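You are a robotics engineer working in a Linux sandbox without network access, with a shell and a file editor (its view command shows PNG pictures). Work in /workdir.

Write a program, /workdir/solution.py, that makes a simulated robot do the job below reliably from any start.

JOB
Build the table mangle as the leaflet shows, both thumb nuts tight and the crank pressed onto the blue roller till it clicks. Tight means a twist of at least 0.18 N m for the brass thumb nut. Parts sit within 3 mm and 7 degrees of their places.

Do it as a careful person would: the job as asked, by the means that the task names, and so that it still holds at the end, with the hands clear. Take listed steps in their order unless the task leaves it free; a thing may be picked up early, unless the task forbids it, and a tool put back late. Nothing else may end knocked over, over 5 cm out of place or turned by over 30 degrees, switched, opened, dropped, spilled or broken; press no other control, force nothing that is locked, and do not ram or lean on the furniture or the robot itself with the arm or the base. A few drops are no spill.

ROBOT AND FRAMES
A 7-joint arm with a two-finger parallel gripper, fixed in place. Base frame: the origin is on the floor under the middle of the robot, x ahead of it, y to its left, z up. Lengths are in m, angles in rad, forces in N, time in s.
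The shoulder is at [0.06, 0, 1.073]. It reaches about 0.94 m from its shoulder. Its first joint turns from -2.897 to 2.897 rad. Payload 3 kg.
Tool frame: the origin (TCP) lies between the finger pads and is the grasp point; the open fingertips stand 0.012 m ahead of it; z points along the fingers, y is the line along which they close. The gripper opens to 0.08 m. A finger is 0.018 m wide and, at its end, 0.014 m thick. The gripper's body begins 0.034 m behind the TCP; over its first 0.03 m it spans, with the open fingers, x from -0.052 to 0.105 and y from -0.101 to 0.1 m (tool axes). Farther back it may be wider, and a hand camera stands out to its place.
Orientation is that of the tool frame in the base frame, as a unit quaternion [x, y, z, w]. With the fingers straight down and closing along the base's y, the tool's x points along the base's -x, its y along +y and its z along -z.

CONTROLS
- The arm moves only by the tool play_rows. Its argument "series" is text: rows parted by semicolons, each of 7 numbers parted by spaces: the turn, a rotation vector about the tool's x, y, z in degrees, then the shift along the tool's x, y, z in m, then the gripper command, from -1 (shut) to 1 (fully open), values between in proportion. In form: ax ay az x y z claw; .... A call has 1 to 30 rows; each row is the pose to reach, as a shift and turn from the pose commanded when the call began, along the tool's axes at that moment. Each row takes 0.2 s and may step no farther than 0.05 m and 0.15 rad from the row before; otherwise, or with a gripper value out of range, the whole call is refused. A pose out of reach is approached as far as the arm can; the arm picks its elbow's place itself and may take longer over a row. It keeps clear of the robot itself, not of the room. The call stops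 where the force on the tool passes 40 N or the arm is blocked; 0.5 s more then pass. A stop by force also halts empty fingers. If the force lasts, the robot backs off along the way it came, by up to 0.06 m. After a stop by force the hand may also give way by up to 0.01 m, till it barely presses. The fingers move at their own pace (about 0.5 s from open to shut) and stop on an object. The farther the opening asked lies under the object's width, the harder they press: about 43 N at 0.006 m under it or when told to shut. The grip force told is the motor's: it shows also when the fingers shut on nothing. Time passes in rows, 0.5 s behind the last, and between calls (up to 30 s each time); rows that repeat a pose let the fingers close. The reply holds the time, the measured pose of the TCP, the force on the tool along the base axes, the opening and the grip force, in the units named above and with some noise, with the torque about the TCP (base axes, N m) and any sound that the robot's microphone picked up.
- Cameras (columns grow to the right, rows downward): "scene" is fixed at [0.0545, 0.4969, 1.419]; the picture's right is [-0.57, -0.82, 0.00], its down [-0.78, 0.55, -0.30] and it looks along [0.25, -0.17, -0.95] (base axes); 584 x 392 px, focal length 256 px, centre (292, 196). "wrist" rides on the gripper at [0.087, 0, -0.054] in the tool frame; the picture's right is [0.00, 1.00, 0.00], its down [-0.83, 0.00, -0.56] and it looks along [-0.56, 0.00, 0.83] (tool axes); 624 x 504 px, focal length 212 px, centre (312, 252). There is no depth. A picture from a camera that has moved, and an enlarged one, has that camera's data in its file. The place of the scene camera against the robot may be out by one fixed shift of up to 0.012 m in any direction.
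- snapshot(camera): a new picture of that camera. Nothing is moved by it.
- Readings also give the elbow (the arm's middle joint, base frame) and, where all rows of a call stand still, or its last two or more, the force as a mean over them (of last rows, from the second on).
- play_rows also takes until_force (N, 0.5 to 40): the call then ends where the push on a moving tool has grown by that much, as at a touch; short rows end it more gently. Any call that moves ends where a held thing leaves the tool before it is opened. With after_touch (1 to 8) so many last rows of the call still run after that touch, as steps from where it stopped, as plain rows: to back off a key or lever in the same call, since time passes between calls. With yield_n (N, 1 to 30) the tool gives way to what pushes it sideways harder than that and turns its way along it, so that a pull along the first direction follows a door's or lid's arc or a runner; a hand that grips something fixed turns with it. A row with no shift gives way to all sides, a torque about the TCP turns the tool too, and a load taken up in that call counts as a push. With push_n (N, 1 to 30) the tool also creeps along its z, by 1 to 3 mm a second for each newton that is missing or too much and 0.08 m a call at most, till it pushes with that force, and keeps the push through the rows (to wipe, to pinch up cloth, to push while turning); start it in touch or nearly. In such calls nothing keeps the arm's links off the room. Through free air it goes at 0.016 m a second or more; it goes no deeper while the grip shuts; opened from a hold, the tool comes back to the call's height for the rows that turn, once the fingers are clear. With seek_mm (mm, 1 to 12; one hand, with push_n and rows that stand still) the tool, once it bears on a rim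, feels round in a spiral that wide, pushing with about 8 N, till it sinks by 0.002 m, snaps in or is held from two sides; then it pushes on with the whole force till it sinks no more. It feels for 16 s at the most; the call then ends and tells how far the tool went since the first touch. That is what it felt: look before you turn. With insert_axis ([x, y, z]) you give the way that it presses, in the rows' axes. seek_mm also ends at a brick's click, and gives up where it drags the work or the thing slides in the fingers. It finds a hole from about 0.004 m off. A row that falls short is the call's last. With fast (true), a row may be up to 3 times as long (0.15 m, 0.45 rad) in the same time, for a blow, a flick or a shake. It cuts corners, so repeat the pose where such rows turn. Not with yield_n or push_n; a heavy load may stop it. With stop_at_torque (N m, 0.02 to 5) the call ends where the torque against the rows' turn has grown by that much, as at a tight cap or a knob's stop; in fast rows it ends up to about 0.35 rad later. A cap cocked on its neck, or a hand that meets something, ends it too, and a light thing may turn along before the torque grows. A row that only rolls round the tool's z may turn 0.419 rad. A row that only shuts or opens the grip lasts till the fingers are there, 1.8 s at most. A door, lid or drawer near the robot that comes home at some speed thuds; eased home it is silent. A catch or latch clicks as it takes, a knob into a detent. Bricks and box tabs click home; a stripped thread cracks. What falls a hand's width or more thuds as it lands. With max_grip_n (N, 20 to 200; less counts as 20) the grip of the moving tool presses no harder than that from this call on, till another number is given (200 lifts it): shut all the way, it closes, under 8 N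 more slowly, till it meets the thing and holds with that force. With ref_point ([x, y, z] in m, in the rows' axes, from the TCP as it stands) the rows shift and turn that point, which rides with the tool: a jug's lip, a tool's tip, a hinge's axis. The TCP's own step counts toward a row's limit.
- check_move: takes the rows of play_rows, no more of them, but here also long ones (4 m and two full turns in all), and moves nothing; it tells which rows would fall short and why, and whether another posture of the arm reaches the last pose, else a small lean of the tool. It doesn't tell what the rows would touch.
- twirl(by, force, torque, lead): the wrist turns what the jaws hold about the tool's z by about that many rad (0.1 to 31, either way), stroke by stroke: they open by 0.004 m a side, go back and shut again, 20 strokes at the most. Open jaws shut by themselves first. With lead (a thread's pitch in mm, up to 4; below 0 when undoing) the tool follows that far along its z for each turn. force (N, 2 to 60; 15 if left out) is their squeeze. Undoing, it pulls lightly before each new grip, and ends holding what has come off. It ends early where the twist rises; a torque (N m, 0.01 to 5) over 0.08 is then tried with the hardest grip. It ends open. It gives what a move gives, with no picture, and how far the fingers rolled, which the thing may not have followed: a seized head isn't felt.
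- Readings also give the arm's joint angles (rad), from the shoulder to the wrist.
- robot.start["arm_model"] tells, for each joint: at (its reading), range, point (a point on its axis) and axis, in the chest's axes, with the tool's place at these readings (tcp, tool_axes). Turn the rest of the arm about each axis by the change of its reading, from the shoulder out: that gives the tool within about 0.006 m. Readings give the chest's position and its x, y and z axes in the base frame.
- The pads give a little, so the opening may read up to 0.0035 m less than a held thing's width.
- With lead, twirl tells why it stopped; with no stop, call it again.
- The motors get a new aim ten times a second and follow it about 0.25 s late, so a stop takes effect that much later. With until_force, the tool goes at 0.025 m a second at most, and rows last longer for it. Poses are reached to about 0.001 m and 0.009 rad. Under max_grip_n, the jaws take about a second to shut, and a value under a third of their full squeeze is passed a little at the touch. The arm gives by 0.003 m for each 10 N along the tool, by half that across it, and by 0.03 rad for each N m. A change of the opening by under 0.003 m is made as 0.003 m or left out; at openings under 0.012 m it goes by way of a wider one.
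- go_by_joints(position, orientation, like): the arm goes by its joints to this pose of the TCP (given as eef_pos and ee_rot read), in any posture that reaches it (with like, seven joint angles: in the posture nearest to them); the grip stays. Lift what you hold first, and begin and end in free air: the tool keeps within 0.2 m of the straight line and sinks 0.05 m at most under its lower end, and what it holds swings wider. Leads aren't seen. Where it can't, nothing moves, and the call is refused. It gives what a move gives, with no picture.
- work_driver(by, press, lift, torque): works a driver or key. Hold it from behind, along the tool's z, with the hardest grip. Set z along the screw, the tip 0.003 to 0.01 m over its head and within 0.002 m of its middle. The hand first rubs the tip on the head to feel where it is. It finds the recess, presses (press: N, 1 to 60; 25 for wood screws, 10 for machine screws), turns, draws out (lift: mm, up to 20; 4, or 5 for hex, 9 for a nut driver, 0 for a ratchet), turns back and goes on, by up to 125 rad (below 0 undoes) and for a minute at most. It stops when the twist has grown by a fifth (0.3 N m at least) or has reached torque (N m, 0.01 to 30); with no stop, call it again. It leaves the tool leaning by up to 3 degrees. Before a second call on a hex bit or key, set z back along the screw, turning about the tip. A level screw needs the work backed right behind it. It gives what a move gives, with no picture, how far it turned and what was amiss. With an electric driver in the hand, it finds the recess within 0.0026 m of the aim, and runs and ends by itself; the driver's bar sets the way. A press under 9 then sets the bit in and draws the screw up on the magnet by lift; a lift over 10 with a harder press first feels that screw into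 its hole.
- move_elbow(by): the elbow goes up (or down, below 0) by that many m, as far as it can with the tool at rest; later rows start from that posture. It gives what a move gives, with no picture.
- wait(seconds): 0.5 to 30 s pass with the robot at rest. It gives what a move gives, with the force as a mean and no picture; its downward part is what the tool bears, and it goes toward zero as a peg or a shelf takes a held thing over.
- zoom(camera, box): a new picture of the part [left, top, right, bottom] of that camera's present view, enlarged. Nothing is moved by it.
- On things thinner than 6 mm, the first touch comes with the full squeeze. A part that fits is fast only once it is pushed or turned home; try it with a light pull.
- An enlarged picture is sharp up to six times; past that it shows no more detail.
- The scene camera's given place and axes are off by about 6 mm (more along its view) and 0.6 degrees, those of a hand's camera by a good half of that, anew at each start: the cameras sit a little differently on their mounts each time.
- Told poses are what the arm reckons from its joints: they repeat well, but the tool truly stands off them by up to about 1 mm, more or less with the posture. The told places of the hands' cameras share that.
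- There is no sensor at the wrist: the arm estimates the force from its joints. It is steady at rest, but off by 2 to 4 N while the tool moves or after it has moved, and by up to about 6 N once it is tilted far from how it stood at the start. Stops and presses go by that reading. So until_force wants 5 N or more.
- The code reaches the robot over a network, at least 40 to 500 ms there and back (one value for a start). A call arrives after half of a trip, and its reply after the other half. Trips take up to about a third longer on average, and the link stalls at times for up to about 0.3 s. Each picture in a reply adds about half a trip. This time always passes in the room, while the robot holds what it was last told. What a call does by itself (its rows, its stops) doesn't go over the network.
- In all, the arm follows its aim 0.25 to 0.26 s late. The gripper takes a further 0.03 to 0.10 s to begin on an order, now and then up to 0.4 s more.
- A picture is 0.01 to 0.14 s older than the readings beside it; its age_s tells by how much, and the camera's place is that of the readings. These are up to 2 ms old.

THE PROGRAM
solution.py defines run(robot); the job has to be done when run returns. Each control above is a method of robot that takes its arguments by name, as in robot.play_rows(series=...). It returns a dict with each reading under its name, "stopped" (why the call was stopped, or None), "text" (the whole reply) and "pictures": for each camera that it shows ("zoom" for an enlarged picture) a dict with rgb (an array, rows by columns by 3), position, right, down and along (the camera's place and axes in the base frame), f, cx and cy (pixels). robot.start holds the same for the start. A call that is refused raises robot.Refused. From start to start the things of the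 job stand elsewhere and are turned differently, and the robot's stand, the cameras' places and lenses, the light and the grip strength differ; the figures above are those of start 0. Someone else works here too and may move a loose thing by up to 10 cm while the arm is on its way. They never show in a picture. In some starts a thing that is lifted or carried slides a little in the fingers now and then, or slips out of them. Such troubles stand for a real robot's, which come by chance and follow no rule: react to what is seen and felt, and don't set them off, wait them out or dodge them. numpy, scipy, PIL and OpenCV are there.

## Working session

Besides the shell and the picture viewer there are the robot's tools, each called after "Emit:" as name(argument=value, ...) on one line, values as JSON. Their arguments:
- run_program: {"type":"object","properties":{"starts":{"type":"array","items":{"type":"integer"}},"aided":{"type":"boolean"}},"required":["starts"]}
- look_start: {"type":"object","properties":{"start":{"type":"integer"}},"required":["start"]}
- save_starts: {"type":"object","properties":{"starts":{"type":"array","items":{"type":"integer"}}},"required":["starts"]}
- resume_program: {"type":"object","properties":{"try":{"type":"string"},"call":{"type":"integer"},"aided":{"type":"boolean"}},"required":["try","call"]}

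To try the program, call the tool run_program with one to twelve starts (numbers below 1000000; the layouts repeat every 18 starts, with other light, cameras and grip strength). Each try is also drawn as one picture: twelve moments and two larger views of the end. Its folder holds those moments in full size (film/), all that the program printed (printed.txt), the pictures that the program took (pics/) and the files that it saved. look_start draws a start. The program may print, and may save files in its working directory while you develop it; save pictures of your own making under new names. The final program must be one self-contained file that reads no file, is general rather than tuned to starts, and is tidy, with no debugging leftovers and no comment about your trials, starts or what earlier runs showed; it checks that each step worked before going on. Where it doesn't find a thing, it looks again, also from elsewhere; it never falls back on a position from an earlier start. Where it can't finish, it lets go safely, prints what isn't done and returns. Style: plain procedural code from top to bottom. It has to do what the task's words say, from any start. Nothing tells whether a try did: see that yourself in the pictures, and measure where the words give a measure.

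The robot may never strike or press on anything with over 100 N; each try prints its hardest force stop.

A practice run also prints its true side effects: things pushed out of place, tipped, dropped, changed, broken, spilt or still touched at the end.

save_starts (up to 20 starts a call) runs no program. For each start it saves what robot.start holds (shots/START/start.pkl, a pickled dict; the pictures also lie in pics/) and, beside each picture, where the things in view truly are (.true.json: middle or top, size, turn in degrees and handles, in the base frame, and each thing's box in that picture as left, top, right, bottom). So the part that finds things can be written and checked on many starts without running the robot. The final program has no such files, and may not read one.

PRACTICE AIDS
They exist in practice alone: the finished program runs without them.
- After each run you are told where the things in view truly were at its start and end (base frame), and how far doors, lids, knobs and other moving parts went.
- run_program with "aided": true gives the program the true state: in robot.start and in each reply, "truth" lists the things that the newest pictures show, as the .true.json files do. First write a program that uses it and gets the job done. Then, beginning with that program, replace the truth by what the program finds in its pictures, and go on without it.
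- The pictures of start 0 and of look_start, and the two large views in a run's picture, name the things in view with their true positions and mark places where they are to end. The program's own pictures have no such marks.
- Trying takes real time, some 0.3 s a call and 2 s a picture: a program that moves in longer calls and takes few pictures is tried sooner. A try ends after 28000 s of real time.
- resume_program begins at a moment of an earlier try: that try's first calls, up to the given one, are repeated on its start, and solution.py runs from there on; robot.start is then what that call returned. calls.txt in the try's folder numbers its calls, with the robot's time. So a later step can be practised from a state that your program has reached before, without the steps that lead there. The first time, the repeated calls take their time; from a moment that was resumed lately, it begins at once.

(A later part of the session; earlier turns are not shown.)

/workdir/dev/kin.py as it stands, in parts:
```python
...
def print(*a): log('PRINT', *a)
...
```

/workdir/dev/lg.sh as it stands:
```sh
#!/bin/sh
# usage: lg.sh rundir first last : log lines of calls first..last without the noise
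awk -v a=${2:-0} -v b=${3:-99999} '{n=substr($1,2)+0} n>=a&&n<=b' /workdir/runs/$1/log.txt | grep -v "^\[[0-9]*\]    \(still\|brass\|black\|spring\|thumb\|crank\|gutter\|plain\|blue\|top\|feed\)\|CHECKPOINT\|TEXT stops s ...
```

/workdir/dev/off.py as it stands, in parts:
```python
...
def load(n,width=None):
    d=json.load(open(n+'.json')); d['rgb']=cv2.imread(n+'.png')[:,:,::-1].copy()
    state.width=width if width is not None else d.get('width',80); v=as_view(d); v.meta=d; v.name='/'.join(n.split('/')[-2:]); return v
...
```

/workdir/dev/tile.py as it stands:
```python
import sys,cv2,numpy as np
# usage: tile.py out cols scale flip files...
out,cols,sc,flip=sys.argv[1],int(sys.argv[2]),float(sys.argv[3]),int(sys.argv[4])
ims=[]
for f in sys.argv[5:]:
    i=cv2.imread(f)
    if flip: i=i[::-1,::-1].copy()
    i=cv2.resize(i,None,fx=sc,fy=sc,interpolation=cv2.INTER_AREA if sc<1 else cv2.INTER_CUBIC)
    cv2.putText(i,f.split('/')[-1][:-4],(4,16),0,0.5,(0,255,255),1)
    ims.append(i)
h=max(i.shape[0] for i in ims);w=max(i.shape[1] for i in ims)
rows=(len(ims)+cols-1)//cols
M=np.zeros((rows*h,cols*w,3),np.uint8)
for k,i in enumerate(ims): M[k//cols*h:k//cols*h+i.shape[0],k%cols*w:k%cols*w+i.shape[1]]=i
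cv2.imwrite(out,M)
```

View /workdir/dev/t.png

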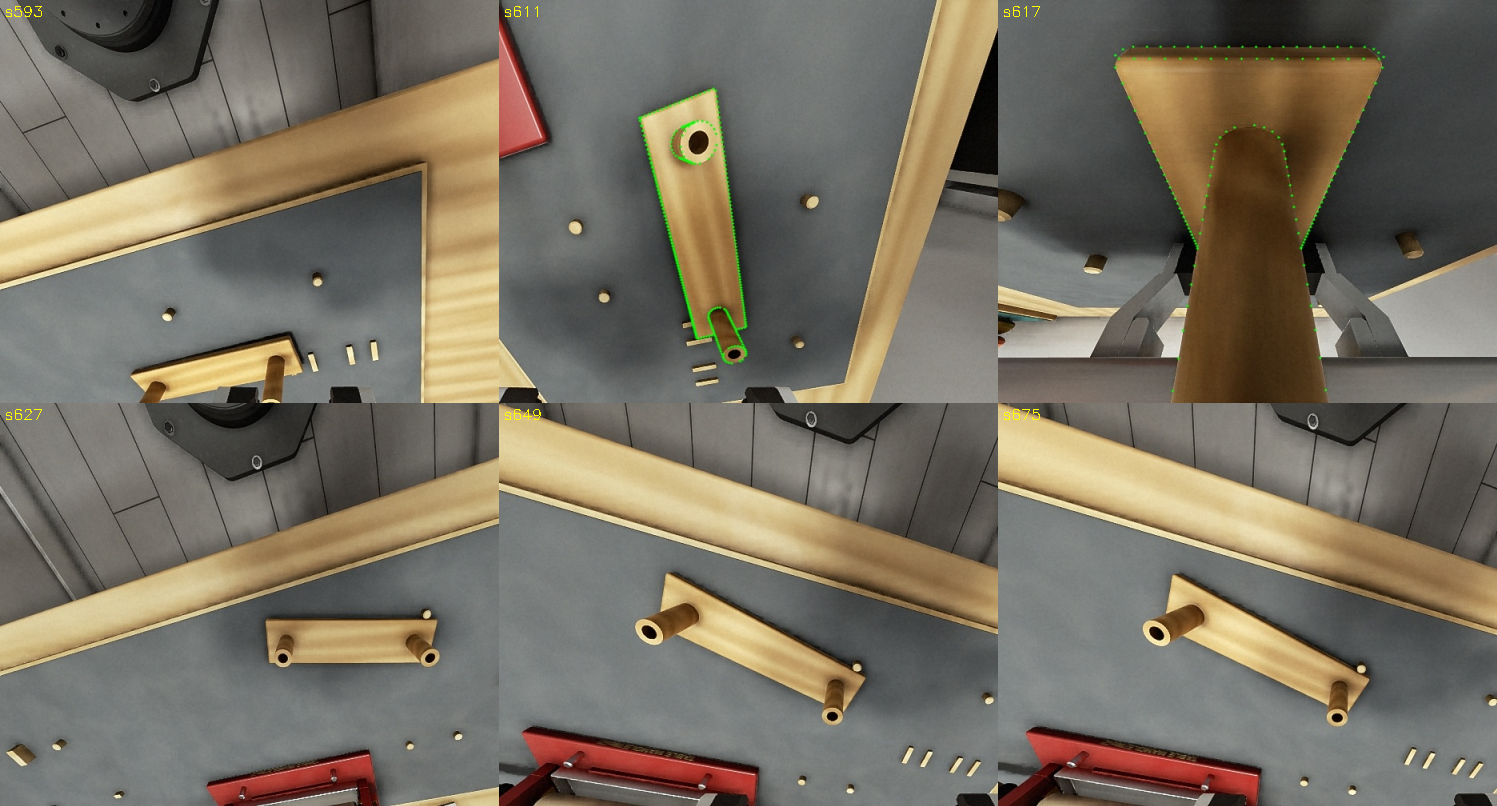

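```bash
cd /workdir; sh dev/lg.sh 037_start102 12 56 170 | cut -c1-150; echo ...;  sh dev/lg.sh 037_start102 240 333 170; python - <<'EOF'
import pickle,glob
for f in ['012','018','056','240','333']:
    d=pickle.load(open('/workdir/runs/037_start102/cp%s.pkl'%f,'rb'))
    print(f,[(t['n'],t['centre'],t['tilt'],t['call']) for t in d['truth'] if t['n'] in('feed shelf','black bearing','brass bearing','thumb nut')])
EOF
```

```text
[12] calibrated [0.86 0.85 0.84 0.67 0.79] chi 2 [ 0.4  0.8 -0.1 -0.1 -0.   0. ]
[12] calibrated [0.86 0.85 0.84 0.67 0.79] chi 2 [ 0.4  0.8 -0.1 -0.1 -0.   0. ]
[12] leaflet 0.90 [ 67.4 106.   -9.   -0.   -0.   11. ] [-27.18 122.68  -9.  ]
[12] ===== 0 gutter
[18] frame in survey 0.83 [-0.3 -0.1 -0.7 -0.   0.1  0.1]
[18]    large top bar 0.95 [-265.   13.   13.]
[18]    large gutter 0.92 [ 155. -217.    7.]
[18]    large feed shelf 0.88 [-271. -266.   25.]
[18]    large blue roller 0.87 [326. -62.  19.]
[18]    large plain roller 0.86 [315.  13.  19.]
[18] survey, large done; missing ['brass bearing', 'brass bearing', 'black bearing', 'black bearing', 'spring', 'spring', 'thumb nut', 'thumb nut', 'c
[18] spot [ 357. -193.    8.] len 102 area 2801 [] ['brass bearing', 'black bearing', 'spring', 'thumb nut', 'crank']
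[23] match crank 0.84 [ 348. -187.   10.] lean 0 truth crank T89 [ 0.  -0.7  0.6]
[23] spot [-161. -289.   -1.] len 78 area 1806 [] ['brass bearing', 'black bearing', 'thumb nut']
[27] match black bearing 0.96 [-145. -297.    8.] lean 20 truth black bearing T20 [-0.8  0.4  0.3]
[27] spot [  30. -249.    8.] len 34 area 1501 [] ['brass bearing', 'black bearing', 'spring', 'thumb nut']
[31] match brass bearing 0.92 [  31. -249.    7.] lean 0 truth brass bearing T0 [-0.7 -0.   0.7]
[31] spot [ -61. -200.    8.] len 38 area 1460 [] ['black bearing', 'spring']
[35] match black bearing 0.94 [ -59. -199.   12.] lean 0 truth black bearing T0 [-0.5 -0.4  0.4]
[35] spot [ -81. -266.    8.] len 38 area 1331 [] ['brass bearing', 'spring', 'thumb nut']
[39] match thumb nut 0.96 [ -82. -267.    8.] lean 0 truth thumb nut T0 [-0.4 -0.6  0.3]
[39] spot [-331. -170.    8.] len 33 area 1089 [] ['brass bearing', 'spring', 'thumb nut']
[43] match brass bearing 0.89 [-330. -170.    8.] lean 0 truth brass bearing T0 [-0.2 -0.7  1.1]
[43] spot [-420. -174.   -1.] len 30 area 858 [] ['thumb nut']
[46] elbow 0.024 [ 1.27  0.87  0.27  1.46 -0.28  0.85 -0.46] [-0.1  0.  -0.1 -0.1 -0.1  0.1]
[48] match thumb nut 0.74 [-429. -174.    3.] lean 89 truth thumb nut T90 [-3.5  3.2 -0. ]
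[48] spot [-351.  -67.    8.] len 30 area 632 [] ['spring']
[52] match spring 0.92 [-350.  -67.   12.] lean 0 truth spring T0 [-0.6  0.2  0.3]
[52] spot [-182. -280.    8.] len 29 area 200 [] []
[52] spot [-380. -273.    8.] len 27 area 171 [] ['spring']
[56] match None 0.50 [-380. -273.    8.] None truth thumb nut T90 [ -39.3 -101.7    5.3]
[56] spot [-170.  -61.    8.] len 29 area 134 [] ['spring']
...
[240] SITS black bearing 0.97 [ 0.7 -0.5 -0.4] 3.5 truth [ 1.  -0.4  0. ] T4 frame [-0.2  0.1  0.2]
[240] ===== 6 black bearing
[244] SITS blue roller 0.93 [-1.1  0.3 -0.7] 0.1 truth [-0.4  0.9  0. ] T90 frame [-0.1 -0.1  0.2]
[248] match black bearing 0.91 [-145. -297.    7.] lean 20 truth black bearing T20 [-0.3  0.3 -0.3]
[248] grip black bearing [ 0.  0. 29.] [1. 0. 0.] tilt 0 23
[250] hover fit 0.97 [-0.2 -0.2  0.2 -0.5 -0.  -0.6]
[252] feel 30.0 left 0.2 F [ 3.  -0.3  2.1] None [ 0.6  1.   0.2  0.1 -0.1  0.1]
[253] gripped w 7.6 of 9.0 F [ 2.2 -2.4  5.5] [ 1.1  0.4  0.7 -0.1 -0.2  0.1]
[254] swung 0.89/0.90 [-0.3  0.2 -0.2  0.1 -1.6 -2.5]
[254] in hand 0.89/0.89 w 7.6 [-0.1  0.1  0.2  0.1 -0.2 -2.3] [-0.4 -0.2 -0.3  0.8 -2.3 -1.3]
[255] put down black bearing [-108.98 -179.7    29.51] tilt 20 lean 1
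[257] feel 20.0 left 7.7 F [ 1.8 -0.1  2.4] STOP [0.3 0.8 7.7 0.1 0.1 0.1]
[258] feel 7.7 left 7.8 F [ 1.8 -1.3  2.9] STOP [0.4 1.1 7.8 0.1 0.1 0.1]
[264] match black bearing 0.95 [-109. -182.   15.] lean 24 truth black bearing T24 [-0.5 -0.5 -0.3]
[264] grip black bearing [ 0.  0. 29.] [1. 0. 0.] tilt -0 23
[266] hover fit 0.98 [-0.4  0.1  0.6  0.3 -0.2  0.2]
[268] feel 30.0 left -1.1 F [ 0.5 -0.2  1. ] None [ 0.3  1.  -0.9 -0.2  0.3 -0. ]
[269] gripped w 8.0 of 9.0 F [1.4 0.  1.8] [ 0.8  0.6 -0.4  0.1  0.2 -0. ]
[270] swung 0.95/0.95 [-0.5  0.  -0.  -0.2  0.8  1.9]
[270] in hand 0.95/0.95 w 8.0 [-0.9  0.  -0.1 -0.2 -0.6  2. ] [-1.3  0.3 -0.2 -0.9 -1.8  1.3]
[271] put down black bearing [-110.24 -180.19   28.1 ] tilt 0 lean 1
[273] feel 20.0 left 7.8 F [2.7 1.  0.8] STOP [-0.2  1.2  7.8  0.1  0.1 -0.2]
[274] feel 7.8 left 7.8 F [2.1 0.7 1.4] STOP [ 0.1  1.1  7.8  0.1  0.1 -0.2]
[280] match black bearing 0.94 [-109. -178.   15.] lean 23 truth black bearing T23 [-0.7 -0.1 -0.2]
[280] grip black bearing [ 0.  0. 29.] [1. 0. 0.] tilt 0 23
[282] hover fit 0.98 [-0.2  0.1  0.2  0.4 -1.6  0.5]
[284] feel 30.0 left -0.3 F [ 1.7 -0.7  1.5] None [ 0.6  0.8 -0.2  0.1 -0.3 -0.2]
[285] gripped w 7.8 of 9.0 F [ 2.  -0.5  3.2] [ 1.   0.1  0.1 -0.1 -0.2 -0.3]
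[286] swung 0.92/0.92 [-0.4  0.1  0.1 -0.3  0.6  2.5]
[286] in hand 0.92/0.93 w 7.8 [-0.9  0.1 -0.  -0.2 -0.8  2.4] [-1.4  0.5 -0.1 -1.5 -2.6  1.3]
[287] put down black bearing [-109.86 -179.52   28.85] tilt -2 lean 0
[289] feel 20.0 left 7.3 F [ 1.5 -0.1  0.7] STOP [ 0.2  1.   7.3  0.   0.  -0.2]
[290] feel 7.3 left 7.6 F [1.1 0.  1.5] STOP [ 0.1  1.5  7.6  0.   0.  -0.2]
[296] match black bearing 0.97 [-106. -177.   16.] lean 24 truth black bearing T24 [-0.1 -0.5 -0.1]
[296] grip black bearing [ 0.  0. 29.] [1. 0. 0.] tilt -0 23
[298] hover fit 0.97 [-0.1  0.2 -0.1  0.2 -0.1  0.2]
[300] feel 30.0 left -0.8 F [ 1.9 -0.9  1.1] None [ 0.8  1.3 -1.   0.   0.  -0.1]
[301] gripped w 7.8 of 9.0 F [ 1.9 -0.7  0.9] [ 1.5  0.3 -1.   0.   0.  -0.3]
[302] swung 0.94/0.95 [-1.3 -0.1 -0.5  0.2 -1.2 -0.7]
[302] in hand 0.94/0.94 w 7.8 [-1.  -0.2 -0.4  0.2  0.2 -0.5] [-1.1 -0.2 -0.9  0.5 -1.8 -0.4]
[303] put down black bearing [-109.79 -179.64   27.73] tilt 0 lean 1
[305] feel 20.0 left -0.8 F [ 1.9 -0.6  0.2] None [ 0.7  1.  -0.8  0.2  0.2  0. ]
[311] match black bearing 0.96 [-110. -180.   12.] lean 0 truth black bearing T0 [-0.2 -0.7  0.4]
[311] grip black bearing [ 0.  0. 29.] [1. 0. 0.] tilt 10 23
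[313] hover fit 0.98 [-0.1  0.1 -0.6  0.3  0.1  0.3]
[315] feel 30.0 left -0.4 F [ 2.4 -1.6  0.3] None [ 0.4  1.2 -0.4  0.3 -0.1  0.1]
[316] gripped w 7.8 of 9.0 F [ 2.5 -1.6  0.3] [ 1.   0.6 -0.5  0.1 -0.2  0.1]
[317] swung 0.93/0.94 [-0.8 -0.3 -0.3  0.1  0.   0.6]
[317] in hand 0.93/0.93 w 7.8 [-0.8 -0.1 -0.3  0.2 -0.  -0.2] [-0.7 -0.2 -0.5  0.4 -0.4 -0. ]
[318] seat room 3.9
[321] swung 0.92/0.94 [ 0.7  0.   0.  -0.   1.6  0. ]
[321] in hand 0.92/0.93 w 7.8 [-0.  0. -0. -0.  0.  0.] [ 0.2  0.  -0.5  0.  -1.   0.1]
[322] frame here 0.90 [-0.  -0.5  0.3  0.  -0.1 -0. ]
[327] feel 50.2 left 0.7 F [1.9 0.1 2.2] None [-0.3  0.5  0.7 -0.   0.1  0.1]
[333] SITS black bearing 0.97 [-0.5  0.6 -0.5] 4.8 truth [-1.   0.8 -0. ] T5 frame [-0.4 -0.3 -0. ]
[333] ===== 7 spring
012 [('brass bearing', [0.371, 0.298, 0.736], 0, 12), ('black bearing', [0.343, 0.397, 0.741], 0, 12), ('brass bearing', [0.171, 0.61, 0.736], 0, 12), ('black bearing', [0.213, 0.388, 0.737], 20, 12), ('feed shelf', [0.145, 0.5, 0.757], 0, 12), ('thumb nut', [0.278, 0.366, 0.737], 0, 12), ('thumb nut', [0.102, 0.673, 0.732], 90, 12)]
018 [('brass bearing', [0.371, 0.298, 0.736], 0, 18), ('black bearing', [0.343, 0.397, 0.741], 0, 18), ('brass bearing', [0.171, 0.61, 0.736], 0, 18), ('black bearing', [0.213, 0.388, 0.737], 20, 18), ('feed shelf', [0.145, 0.5, 0.757], 0, 18), ('thumb nut', [0.278, 0.366, 0.737], 0, 18), ('thumb nut', [0.102, 0.673, 0.732], 90, 18)]
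056 [('brass bearing', [0.371, 0.298, 0.736], 0, 56), ('black bearing', [0.343, 0.397, 0.741], 0, 56), ('brass bearing', [0.171, 0.61, 0.736], 0, 56), ('black bearing', [0.213, 0.388, 0.737], 20, 56), ('feed shelf', [0.216, 0.464, 0.757], 0, 56), ('thumb nut', [0.278, 0.366, 0.737], 0, 56), ('thumb nut', [0.102, 0.673, 0.732], 90, 56)]
240 [('brass bearing', [0.371, 0.298, 0.736], 0, 102), ('brass bearing', [0.371, 0.298, 0.774], 0, 103), ('brass bearing', [0.41, 0.421, 0.921], 0, 104), ('brass bearing', [0.454, 0.568, 0.866], 1, 109), ('brass bearing', [0.454, 0.568, 0.845], 1, 111), ('brass bearing', [0.454, 0.567, 0.833], 1, 112), ('brass bearing', [0.171, 0.61, 0.736], 0, 128), ('brass bearing', [0.171, 0.609, 0.774], 0, 129), ('brass bearing', [0.502, 0.331, 0.783], 1, 130), ('brass bearing', [0.595, 0.425, 0.876], 1, 134), ('brass bearing', [0.595, 0.425, 0.866], 1, 135), ('brass bearing', [0.595, 0.426, 0.855], 1, 136), ('brass bearing', [0.594, 0.425, 0.844], 1, 137), ('brass bearing', [0.595, 0.425, 0.834], 1, 138), ('black bearing', [0.344, 0.396, 0.741], 0, 224), ('black bearing', [0.344, 0.396, 0.779], 0, 225), ('black bearing', [0.363, 0.475, 0.789], 0, 226), ('black bearing', [0.455, 0.567, 0.881], 0, 230), ('black bearing', [0.455, 0.568, 0.869], 0, 231), ('black bearing', [0.455, 0.567, 0.858], 0, 232), ('brass bearing', [0.454, 0.567, 0.766], 0, 240), ('black bearing', [0.454, 0.566, 0.837], 4, 240), ('brass bearing', [0.595, 0.426, 0.766], 0, 240), ('black bearing', [0.213, 0.388, 0.737], 20, 240), ('feed shelf', [0.216, 0.464, 0.757], 0, 240), ('thumb nut', [0.278, 0.366, 0.737], 0, 240), ('thumb nut', [0.102, 0.673, 0.732], 90, 240)]
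333 [('brass bearing', [0.371, 0.298, 0.736], 0, 102), ('brass bearing', [0.371, 0.298, 0.774], 0, 103), ('brass bearing', [0.41, 0.421, 0.921], 0, 104), ('brass bearing', [0.454, 0.568, 0.866], 1, 109), ('brass bearing', [0.454, 0.568, 0.845], 1, 111), ('brass bearing', [0.454, 0.567, 0.833], 1, 112), ('brass bearing', [0.171, 0.61, 0.736], 0, 128), ('brass bearing', [0.171, 0.609, 0.774], 0, 129), ('brass bearing', [0.502, 0.331, 0.783], 1, 130), ('brass bearing', [0.595, 0.425, 0.876], 1, 134), ('brass bearing', [0.595, 0.425, 0.866], 1, 135), ('brass bearing', [0.595, 0.426, 0.855], 1, 136), ('brass bearing', [0.594, 0.425, 0.844], 1, 137), ('brass bearing', [0.595, 0.425, 0.834], 1, 138), ('black bearing', [0.344, 0.396, 0.741], 0, 224), ('black bearing', [0.344, 0.396, 0.779], 0, 225), ('black bearing', [0.363, 0.475, 0.789], 0, 226), ('black bearing', [0.455, 0.567, 0.881], 0, 230), ('black bearing', [0.455, 0.568, 0.869], 0, 231), ('black bearing', [0.455, 0.567, 0.858], 0, 232), ('black bearing', [0.212, 0.388, 0.737], 21, 254), ('black bearing', [0.212, 0.388, 0.774], 21, 255), ('black bearing', [0.32, 0.447, 0.761], 0, 304), ('black bearing', [0.32, 0.447, 0.741], 0, 317), ('black bearing', [0.32, 0.446, 0.779], 0, 318), ('black bearing', [0.504, 0.333, 0.79], 0, 319), ('black bearing', [0.596, 0.426, 0.882], 0, 323), ('black bearing', [0.595, 0.425, 0.869], 0, 324), ('black bearing', [0.595, 0.425, 0.858], 0, 325), ('black bearing', [0.594, 0.425, 0.847], 0, 326), ('brass bearing', [0.454, 0.567, 0.766], 0, 333), ('black bearing', [0.454, 0.566, 0.837], 2, 333), ('brass bearing', [0.595, 0.426, 0.766], 0, 333), ('black bearing', [0.595, 0.427, 0.837], 5, 333), ('feed shelf', [0.275, 0.536, 0.759], 179, 333), ('thumb nut', [0.278, 0.366, 0.737], 0, 333), ('thumb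 nut', [0.102, 0.673, 0.732], 90, 333)]
```

```bash
cd /workdir; python dev/tile.py dev/t.png 3 0.8 0 runs/037_start98/s632.jpg runs/037_start98/s636.jpg runs/037_start98/s662.jpg runs/037_start98/s654.jpg runs/037_start98/s692.jpg runs/037_start98/s738.jpg;  python dev/tile.py dev/t2.png 3 0.8 0 runs/037_start102/s248.jpg runs/037_start102/s250.jpg runs/037_start102/s264.jpg runs/037_start102/s280.jpg runs/037_start102/s296.jpg runs/037_start102/s311.jpg; grep -E "^62[0-7] " runs/037_start98/replies.txt | cut -c1-330
```

```text
620 zoom {'camera': 'wrist', 'box': [176, 87, 528, 372]} 
621 play_rows {} t: 1540.8 | eef_pos: [0.3682, 0.4342, 0.7997] | ee_rot: [0.844, 0.145, 0.508, -0.092] | ft_force: [-1.7, -1.4, -2.2] | ft_torque: [0.17, -0.31, -0.12] | grip_width: 0.0143 | finger_force: 29.6 | joint angles: [1.126, 0.475, -0.017, 2.375, -2.238, 0.881, -0.244] | elbow: [0.155, 0.1961, 1.316] | joints allow a tu
622 play_rows {'until_force': 7} t: 1541.8 | eef_pos: [0.3725, 0.4376, 0.7999] | ee_rot: [0.844, 0.145, 0.508, -0.092] | ft_force: [-2.2, -1.1, -0.9] | ft_torque: [0.02, -0.15, -0.25] | grip_width: 0.0143 | finger_force: 29.0 | joint angles: [1.122, 0.483, -0.019, 2.36, -2.238, 0.874, -0.25] | elbow: [0.157, 0.1971, 1.3151] | jo
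623 play_rows {'until_force': 7} t: 1542.9 | eef_pos: [0.3799, 0.4454, 0.7993] | ee_rot: [0.844, 0.145, 0.508, -0.091] | ft_force: [-2.2, -2.7, -2.0] | ft_torque: [0.28, -0.31, 0.0] | grip_width: 0.0143 | finger_force: 29.0 | joint angles: [1.115, 0.501, -0.021, 2.327, -2.238, 0.86, -0.264] | elbow: [0.1599, 0.2002, 1.311] | joi
624 play_rows {'until_force': 7} t: 1544.1 | eef_pos: [0.3876, 0.4529, 0.7997] | ee_rot: [0.844, 0.145, 0.508, -0.092] | ft_force: [-1.8, -0.9, -2.5] | ft_torque: [0.16, -0.38, -0.14] | grip_width: 0.0143 | finger_force: 29.1 | joint angles: [1.107, 0.515, -0.023, 2.295, -2.238, 0.846, -0.278] | elbow: [0.1631, 0.2027, 1.307] | 
625 play_rows {'until_force': 7} t: 1545.2 | eef_pos: [0.395, 0.4608, 0.7993] | ee_rot: [0.844, 0.146, 0.508, -0.091] | ft_force: [-3.5, -1.4, -2.0] | ft_torque: [0.18, -0.48, -0.22] | grip_width: 0.0161 | finger_force: 0.0 | joint angles: [1.101, 0.532, -0.024, 2.26, -2.234, 0.834, -0.293] | elbow: [0.167, 0.2052, 1.3031] | joi
626 play_rows {'until_force': 7} t: 1546.1 | eef_pos: [0.3952, 0.4611, 0.7996] | ee_rot: [0.844, 0.146, 0.508, -0.092] | ft_force: [-2.1, -1.6, -2.3] | ft_torque: [0.21, -0.42, -0.09] | grip_width: 0.0 | finger_force: 22.8 | joint angles: [1.1, 0.532, -0.024, 2.26, -2.234, 0.834, -0.293] | elbow: [0.167, 0.2052, 1.3031] | joints
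627 play_rows {} t: 1547.6 | eef_pos: [0.3684, 0.4345, 0.8001] | ee_rot: [0.844, 0.146, 0.508, -0.092] | ft_force: [-0.5, -1.4, -1.3] | ft_torque: [0.23, -0.02, -0.2] | grip_width: 0.0 | finger_force: 22.9 | joint angles: [1.119, 0.475, -0.01, 2.375, -2.238, 0.883, -0.248] | elbow: [0.1559, 0.196, 1.316] | joints allow a turn ab
```

View /workdir/dev/t.png

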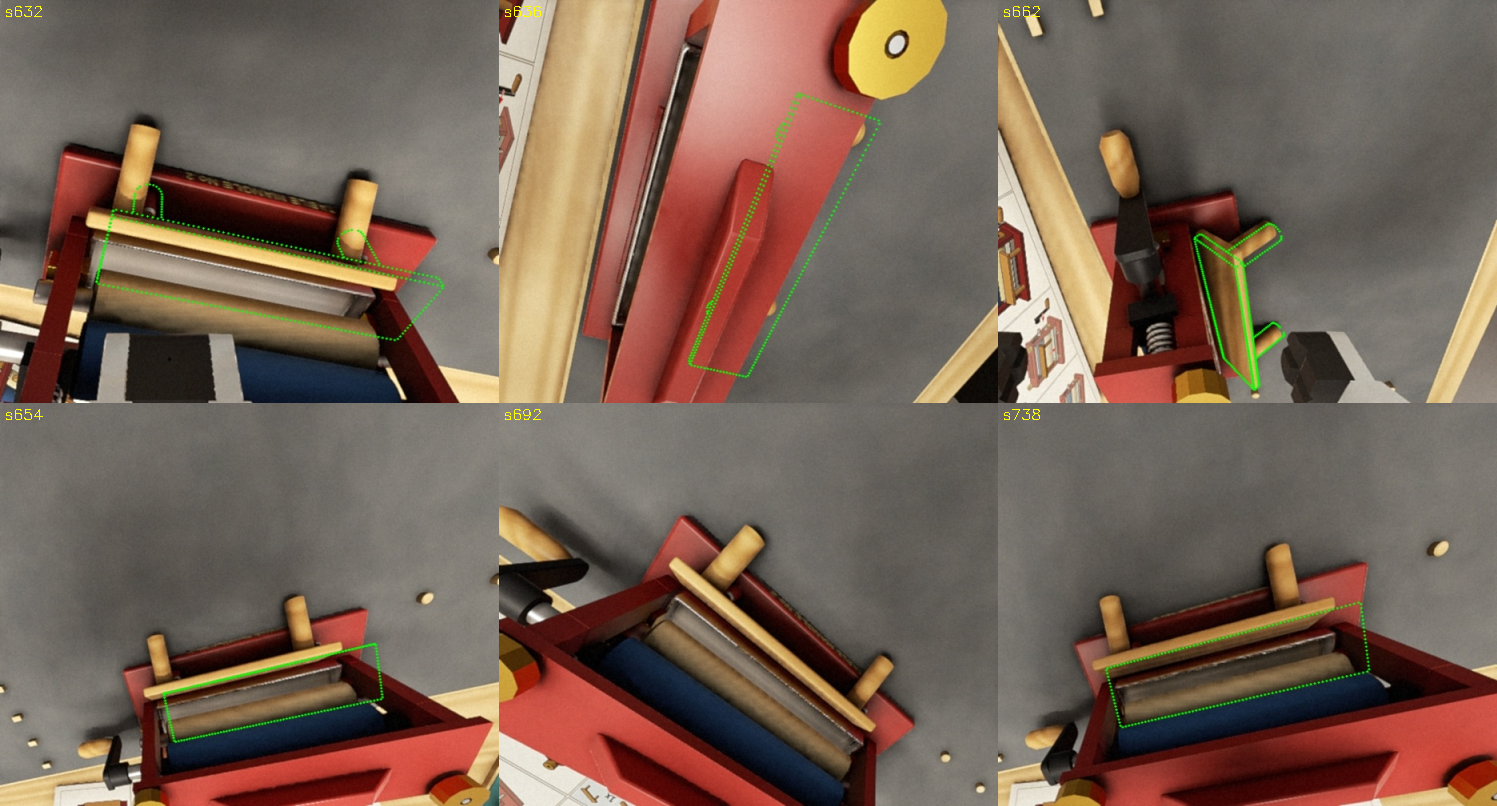

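View /workdir/dev/t2.png

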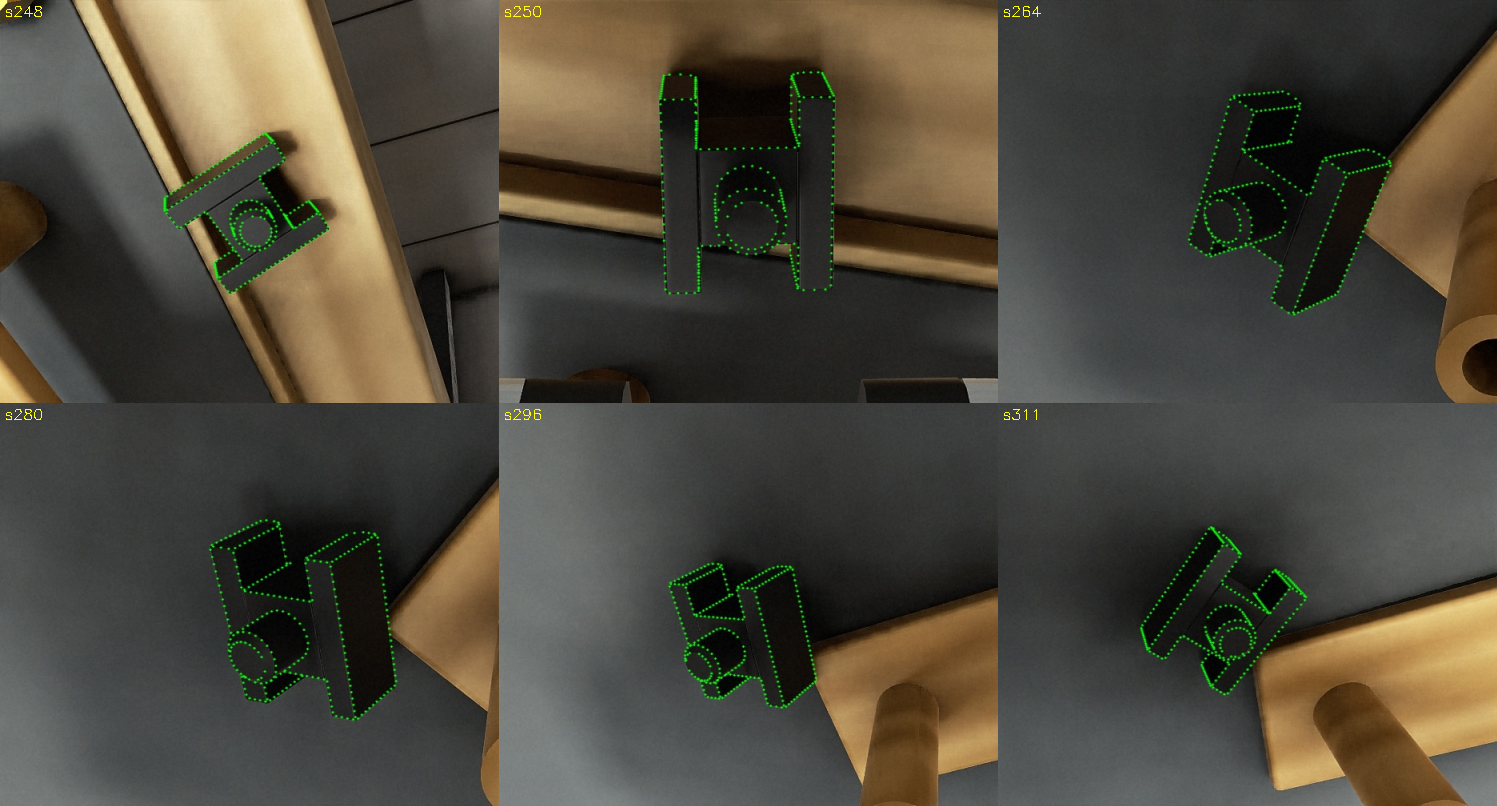

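```bash
cd /workdir; cat src/10_geom.py; sh dev/lg.sh 037_start92 0 999 170 | grep -B12 -A3 "TROUBLE" | grep -v "spot" | head -90;  sh dev/lg.sh 037_start98 0 500 170 | grep -B12 -A14 "TROUBLE" | grep -v "spot" | head -60
```

```text
# ---------------------------------------------------------------- poses

X, Y, Z = np.eye(3)
MM = 0.001


def unit(v):
    return v / (np.linalg.norm(v, axis=-1, keepdims=True) + 1e-12)


def pose(p=(0, 0, 0), R=np.eye(3)):
    T = np.eye(4)
    T[:3, :3], T[:3, 3] = R, p
    return T


def shift(x=0, y=0, z=0):
    """A translation given in millimetres."""
    return pose(np.array([x, y, z]) * MM)


def turn(axis, degrees):
    return pose(R=Rotation.from_rotvec(unit(np.asarray(axis, float)) * np.radians(degrees)).as_matrix())


def inv(T):
    return pose(-T[:3, :3].T @ T[:3, 3], T[:3, :3].T)


def apply(T, points):
    return np.asarray(points) @ T[:3, :3].T + T[:3, 3]


def rotvec(R):
    return Rotation.from_matrix(R[:3, :3]).as_rotvec()


def nudge(T, d):
    """T shifted by d[:3] and turned about its own origin by d[3:], both along the base axes."""
    return pose(T[:3, 3] + d[:3], Rotation.from_rotvec(d[3:]).as_matrix() @ T[:3, :3])


def gap(A, B):
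    """The nudge that takes B to A."""
    return np.r_[A[:3, 3] - B[:3, 3], rotvec(A[:3, :3] @ B[:3, :3].T)]


def distance(A, B):
    """How far two poses lie apart, in millimetres and degrees."""
    d = gap(A, B)
    return np.linalg.norm(d[:3]) / MM, np.degrees(np.linalg.norm(d[3:]))


def raised(T, mm):
    return shift(z=mm) @ T


def heading(v):
    return np.degrees(np.arctan2(v[1], v[0]))


def tilt_of(v):
    """Degrees between a direction and straight up."""
    return np.degrees(np.arccos(np.clip(unit(v)[2], -1, 1)))


# ---------------------------------------------------------------- shapes: unions of convex solids, given in millimetres

def box(xs, ys, zs):
    return np.array([(x, y, z) for x in xs for y in ys for z in zs], float)


def prism(axis, span, outline):
    """An outline in the two other coordinates, drawn out along an axis."""
    return np.array([np.insert(np.array(p, float), axis, s) for s in span for p in outline])


def lathe(axis, centre, profile, sides=36, phase=0.0):
    """A profile of (place along the axis, radius) turned about an axis through centre."""
    a = phase + np.arange(sides) * 2 * np.pi / sides
    ring = np.c_[np.cos(a), np.sin(a)]
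    return np.vstack([np.insert(centre + r * ring, axis, s, axis=1) for s, r in profile])


def both(solid, mirror):
    return [solid, solid * mirror]


def hull_of(points):
    """The planes of a convex solid, and its edges with the normals on their two sides."""
    hull = ConvexHull(points)
    eq = hull.equations
    planes = eq[np.unique(np.round(eq / [1, 1, 1, MM], 3) + 0.0, axis=0, return_index=True)[1]]
    edges = []
    for i, corners in enumerate(hull.simplices):
        for k, j in enumerate(hull.neighbors[i]):
            if j > i and eq[i, :3] @ eq[j, :3] < 0.9999:
                edges.append((*points[np.delete(corners, k)], eq[i, :3], eq[j, :3]))
    return planes, edges


def depth_in(shape, points):
    """Per point, how deep it lies in the shape; below zero it lies outside."""
    planes = shape["planes"]
    return -np.maximum.reduceat(points @ planes[:, :3].T + planes[:, 3], shape["first"], axis=1).min(1)


def make_shape(solids, step, holes=()):
    """Solids and hole rims (centre, normal, radius) as planes, and as points sampled along the edges."""
    solids = [s * MM for s in solids]
    hulls = [hull_of(s) for s in solids]
    shape = {"solids": solids, "corners": np.vstack(solids), "planes": np.vstack([h[0] for h in hulls]),
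             "first": np.cumsum([0] + [len(h[0]) for h in hulls[:-1]])}
    rows, owed = [], 0.5
    for a, b, n1, n2 in [e for h in hulls for e in h[1]]:
        owed += np.linalg.norm(b - a) / (step * MM)
        count = int(owed)
        owed -= count
        rows += [np.r_[a + (b - a) * (k + 0.5) / count, unit(b - a), n1, n2] for k in range(count)]
    p, along, n1, n2 = np.array(rows).reshape(-1, 4, 3).transpose(1, 0, 2)
    cos = (n1 * n2).sum(1, keepdims=True)
    out1, out2 = unit(n1 - cos * n2), unit(n2 - cos * n1)
    beyond1, beyond2, outside = (depth_in(shape, p + 0.3 * MM * d) > 0
                                 for d in (out1 - 0.1 * n2, out2 - 0.1 * n1, unit(n1 + n2)))
    real = (~beyond1 & ~beyond2 & ~outside) | (outside & (beyond1 ^ beyond2))
    rows = np.array(rows)[real]
    sharp = (cos[:, 0] < 0.85)[real]
    for centre, normal, radius in holes:
        u = unit(np.cross(normal, [0.3, 0.5, 0.8]))
        a = np.linspace(0, 2 * np.pi, max(12, int(2 * np.pi * radius / step)), endpoint=False)[:, None]
        spoke = np.cos(a) * u + np.sin(a) * np.cross(normal, u)
        face = np.tile(normal, (len(a), 2))
        rows = np.vstack([rows, np.hstack([(centre + radius * spoke) * MM, np.cross(normal, spoke), face])])
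        sharp = np.r_[sharp, np.ones(len(a), bool)]
    span = np.array([shape["corners"].min(0), shape["corners"].max(0)])
    shape.update(p=rows[:, :3], along=rows[:, 3:6], n1=rows[:, 6:9], n2=rows[:, 9:], sharp=sharp, span=span,
                 box=box(*span.T), skin=np.vstack([rows[::max(1, int(3 / step)), :3], shape["corners"]]))
    return shape


def trimmed(shape, keep):
    """The shape with only those edge points for which keep(x, y, z, direction) holds."""
    kept = keep(*shape["p"].T / MM, np.abs(shape["along"]).argmax(1))
    return {**shape, **{key: shape[key][kept] for key in ("p", "along", "n1", "n2", "sharp")}}


def hidden_by(shape, points, eye, grow=-0.05 * MM):
    """Per point, whether the shape stands between it and the eye (all in the shape's frame)."""
    planes = shape["planes"]
    start = points @ planes[:, :3].T + (planes[:, 3] - grow)
    rate = (planes[:, :3] @ eye + planes[:, 3] - grow) - start
    t = -start / np.where(np.abs(rate) < 1e-12, 1e-12, rate)
    enter = np.maximum.reduceat(np.where(rate < 0, t, 0), shape["first"], axis=1)
    leave = np.minimum.reduceat(np.where(rate >= 0, t, 1), shape["first"], axis=1)
    return (np.maximum(enter, 0) < np.minimum(leave, 1)).any(1)


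def seen_edges(shape, T, eye, screens=()):
    """Which edge points show from the eye; screens are other (shape, pose) that may stand in the way."""
    local = apply(inv(T), eye)
    ray = local - shape["p"]
    front1, front2 = (ray * shape["n1"]).sum(1) > 0, (ray * shape["n2"]).sum(1) > 0
    index = np.flatnonzero(np.where(shape["sharp"], front1 | front2, front1 ^ front2))
    index = index[~hidden_by(shape, shape["p"][index], local)]
    for other, place in screens:
        back = inv(place)
        index = index[~hidden_by(other, apply(back @ T, shape["p"][index]), apply(back, eye), 0.3 * MM)]
    return index
[163] seat room 5.8
[166] swung 0.90/0.88 [-0.4 -0.   0.  -0.1 -1.4  0. ]
[166] in hand 0.90/0.91 w 22.8 [-0.   0.  -0.  -0.  -0.   0.1] [-0.2  0.   0.  -0.2 -0.4 -0. ]
[167] frame here 0.89 [-0.4 -0.8  0.3 -0.1 -0.1 -0. ]
[172] feel 47.7 left 0.2 F [ 2.4 -0.3  1.5] None [-0.5  1.1  0.2  0.3  0.2  0.2]
[178] SITS brass bearing 0.86 [-0.5 -0.2  0.5] 0.7 truth [-0.   0.  -0.9] T0 frame [-0.5  0.2 -0.8]
[178] ===== 3 plain roller
[182] match plain roller 0.85 [315.  13.  19.] lean 0 truth plain roller T90 [ 0.6 -0.1  0.3]
[182] grip plain roller [47  0  0] [0. 1. 0.] tilt 0 52
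[184] hover fit 0.89 [-0.3  0.9  0.   0.2  0.   0. ]
[186] feel 30.0 left -0.3 F [-1.1 -1.2  0.8] None [-0.1  0.  -0.3 -0.1 -0.2 -0. ]
[187] gripped w 43.9 of 38.0 F [-1.1 -0.8  0.9] [ 0.1 -0.1 -0.1 -0.2 -0.1 -0. ]
[188] TROUBLE the jaws did not close on the part as they should
[193] match plain roller 0.85 [315.  13.  19.] lean 0 truth plain roller T90 [0.4 0.2 0.2]
[193] grip plain roller [31  0  0] [0. 1. 0.] tilt -8 52
[195] hover fit 0.88 [ 0.   0.6  0.1  0.1 -0.   0.1]
--
[423] frame here 0.00 [-0.8  0.   0.5 -0.  -0.  -0. ]
[427] feel 37.7 left 1.9 F [-1.2 -0.2  3.6] None [-0.1  0.7  1.9  0.1 -0.   0.1]
[433] SITS top bar 0.83 [-0.3  0.2  1.6] 0.5 truth [-0.  0.  0.] T0 frame [ 0.1  0.6 -0.5]
[433] ===== 10 thumb nut
[437] match thumb nut 0.97 [-398.  -78.    8.] lean 0 truth thumb nut T0 [-0.3  1.2  0.3]
[437] grip thumb nut [ 0.  0. 10.] [0.26 0.97 0.  ] tilt 0 39
[439] hover fit 0.96 [-0.5 -0.1  0.2  0.2 -0.2 -0.1]
[441] feel 30.0 left 0.4 F [-1.8 -1.7  2. ] None [ 0.2  0.3  0.4  0.2  0.1 -0. ]
[442] gripped w 24.5 of 25.0 F [-1.8 -2.   2. ] [ 0.2 -0.1  0.2  0.1 -0.2 -0. ]
[443] swung 0.88/0.96 [-1.8 -0.   0.6 -0.  -2.1 -0.2]
[443] in hand 0.96/0.88 w 24.5 [-1.8 -0.   0.6 -0.  -2.1 -0.2] [-0.9  0.   0.4 -0.  -0.3 -0. ]
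[444] seat room -1.0
[444] TROUBLE the hand has no room to put the thumb nut in as it holds it
[446] whole frame 0.78 [ 0.1 -0.2  0.3  0.1 -0.   0. ]
[446] seat room -1.0
[446] TROUBLE the hand has no room to put the thumb nut in as it holds it
[446] put down thumb nut [   9.51 -150.84   15.19] tilt 2 lean 0
[448] feel 20.0 left -0.1 F [-2.7 -1.2  4.4] None [-0.6 -0.1 -0.1  0.1  0.1  0.1]
[452] whole frame 0.80 [ 0.1 -0.2  0.4  0.1 -0.   0.1]
[230] match plain roller 0.87 [315.  13.  19.] lean 0 truth plain roller T90 [ 0.1 -0.3  0.1]
[230] grip plain roller [-31   0   0] [0. 1. 0.] tilt -8 52
[232] hover fit 0.86 [ 0.1 -0.2  0.2 -0.1 -0.1 -0. ]
[234] feel 30.0 left 1.1 F [ 0.8 -0.8 -0.1] None [-0.5  0.1  1.1  0.1  0.2  0.1]
[235] gripped w 37.4 of 38.0 F [ 0.8 -1.  -0.4] [-0.3  0.5  1.1  0.2 -0.   0.1]
[236] swung 0.91/0.90 [-0.4 -0.   1.   0.   0.4  0.1]
[236] in hand 0.91/0.91 w 37.4 [-0.5 -0.1  0.3  0.  -0.1  0.1] [-0.5 -0.   0.4  0.  -0.1  0.1]
[237] seat room 6.6
[240] swung 0.21/0.35 [0.3 0.  1.6 0.  3.2 0.1]
[240] in hand 0.35/0.54 w 37.4 [0.3 0.  1.6 0.  3.2 0.1] [ 3.1  0.4  4.4 -0.   6.7 -0.4]
[240] in hand 0.54/0.53 w 37.4 [ 3.1  0.4  4.4 -0.   6.7 -0.4] [ 2.5  0.2  4.4  0.1  8.7 -0. ]
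[240] seat room -0.2
[240] TROUBLE the hand has no room to put the plain roller in as it holds it
[242] whole frame 0.84 [ 0.1 -0.4  0.3 -0.   0.   0. ]
[242] seat room -0.2
[242] TROUBLE the hand has no room to put the plain roller in as it holds it
[242] put down plain roller [ 150.25 -159.17   23.16] tilt -14 lean 1
[245] feel 20.0 left 0.3 F [-0.2 -1.3 -2.8] None [-0.1  0.5  0.3  0.5  0.  -0. ]
[250] whole frame 0.81 [ 0.1 -0.3  0.1 -0.1 -0.   0. ]
[254] match plain roller 0.78 [ 128. -181.   20.] lean 0 truth plain roller T90 [-0.1 -1.2  0.2]
[254] grip plain roller [-47   0   0] [0. 1. 0.] tilt 0 52
[256] hover fit 0.90 [-0.   0.2 -0.1  0.   0.  -0. ]
[258] feel 30.0 left 0.5 F [-0.3 -1.1  0.7] None [-0.5  0.4  0.5  0.3 -0.1  0.1]
[259] gripped w 37.4 of 38.0 F [-0.3 -1.3  1.1] [-0.1  0.5  0.6  0.1 -0.3  0.1]
[260] swung 0.89/0.87 [ 0.  -0.2  1.2 -0.   0.9  0.3]
[260] in hand 0.89/0.89 w 37.4 [-0.2 -0.2  0.   0.  -0.   0.3] [-0.2 -0.2  0.1  0.   0.1  0.2]
[261] seat room 6.7
[264] swung 0.43/0.88 [ 0.1 -0.   2.5  0.   2.9 -0. ]
[264] in hand 0.88/0.87 w 37.4 [ 0.1 -0.   2.5  0.   2.9 -0. ] [-0.1  0.   2.9  0.   3.  -0.1]
[264] seat room 3.6
```

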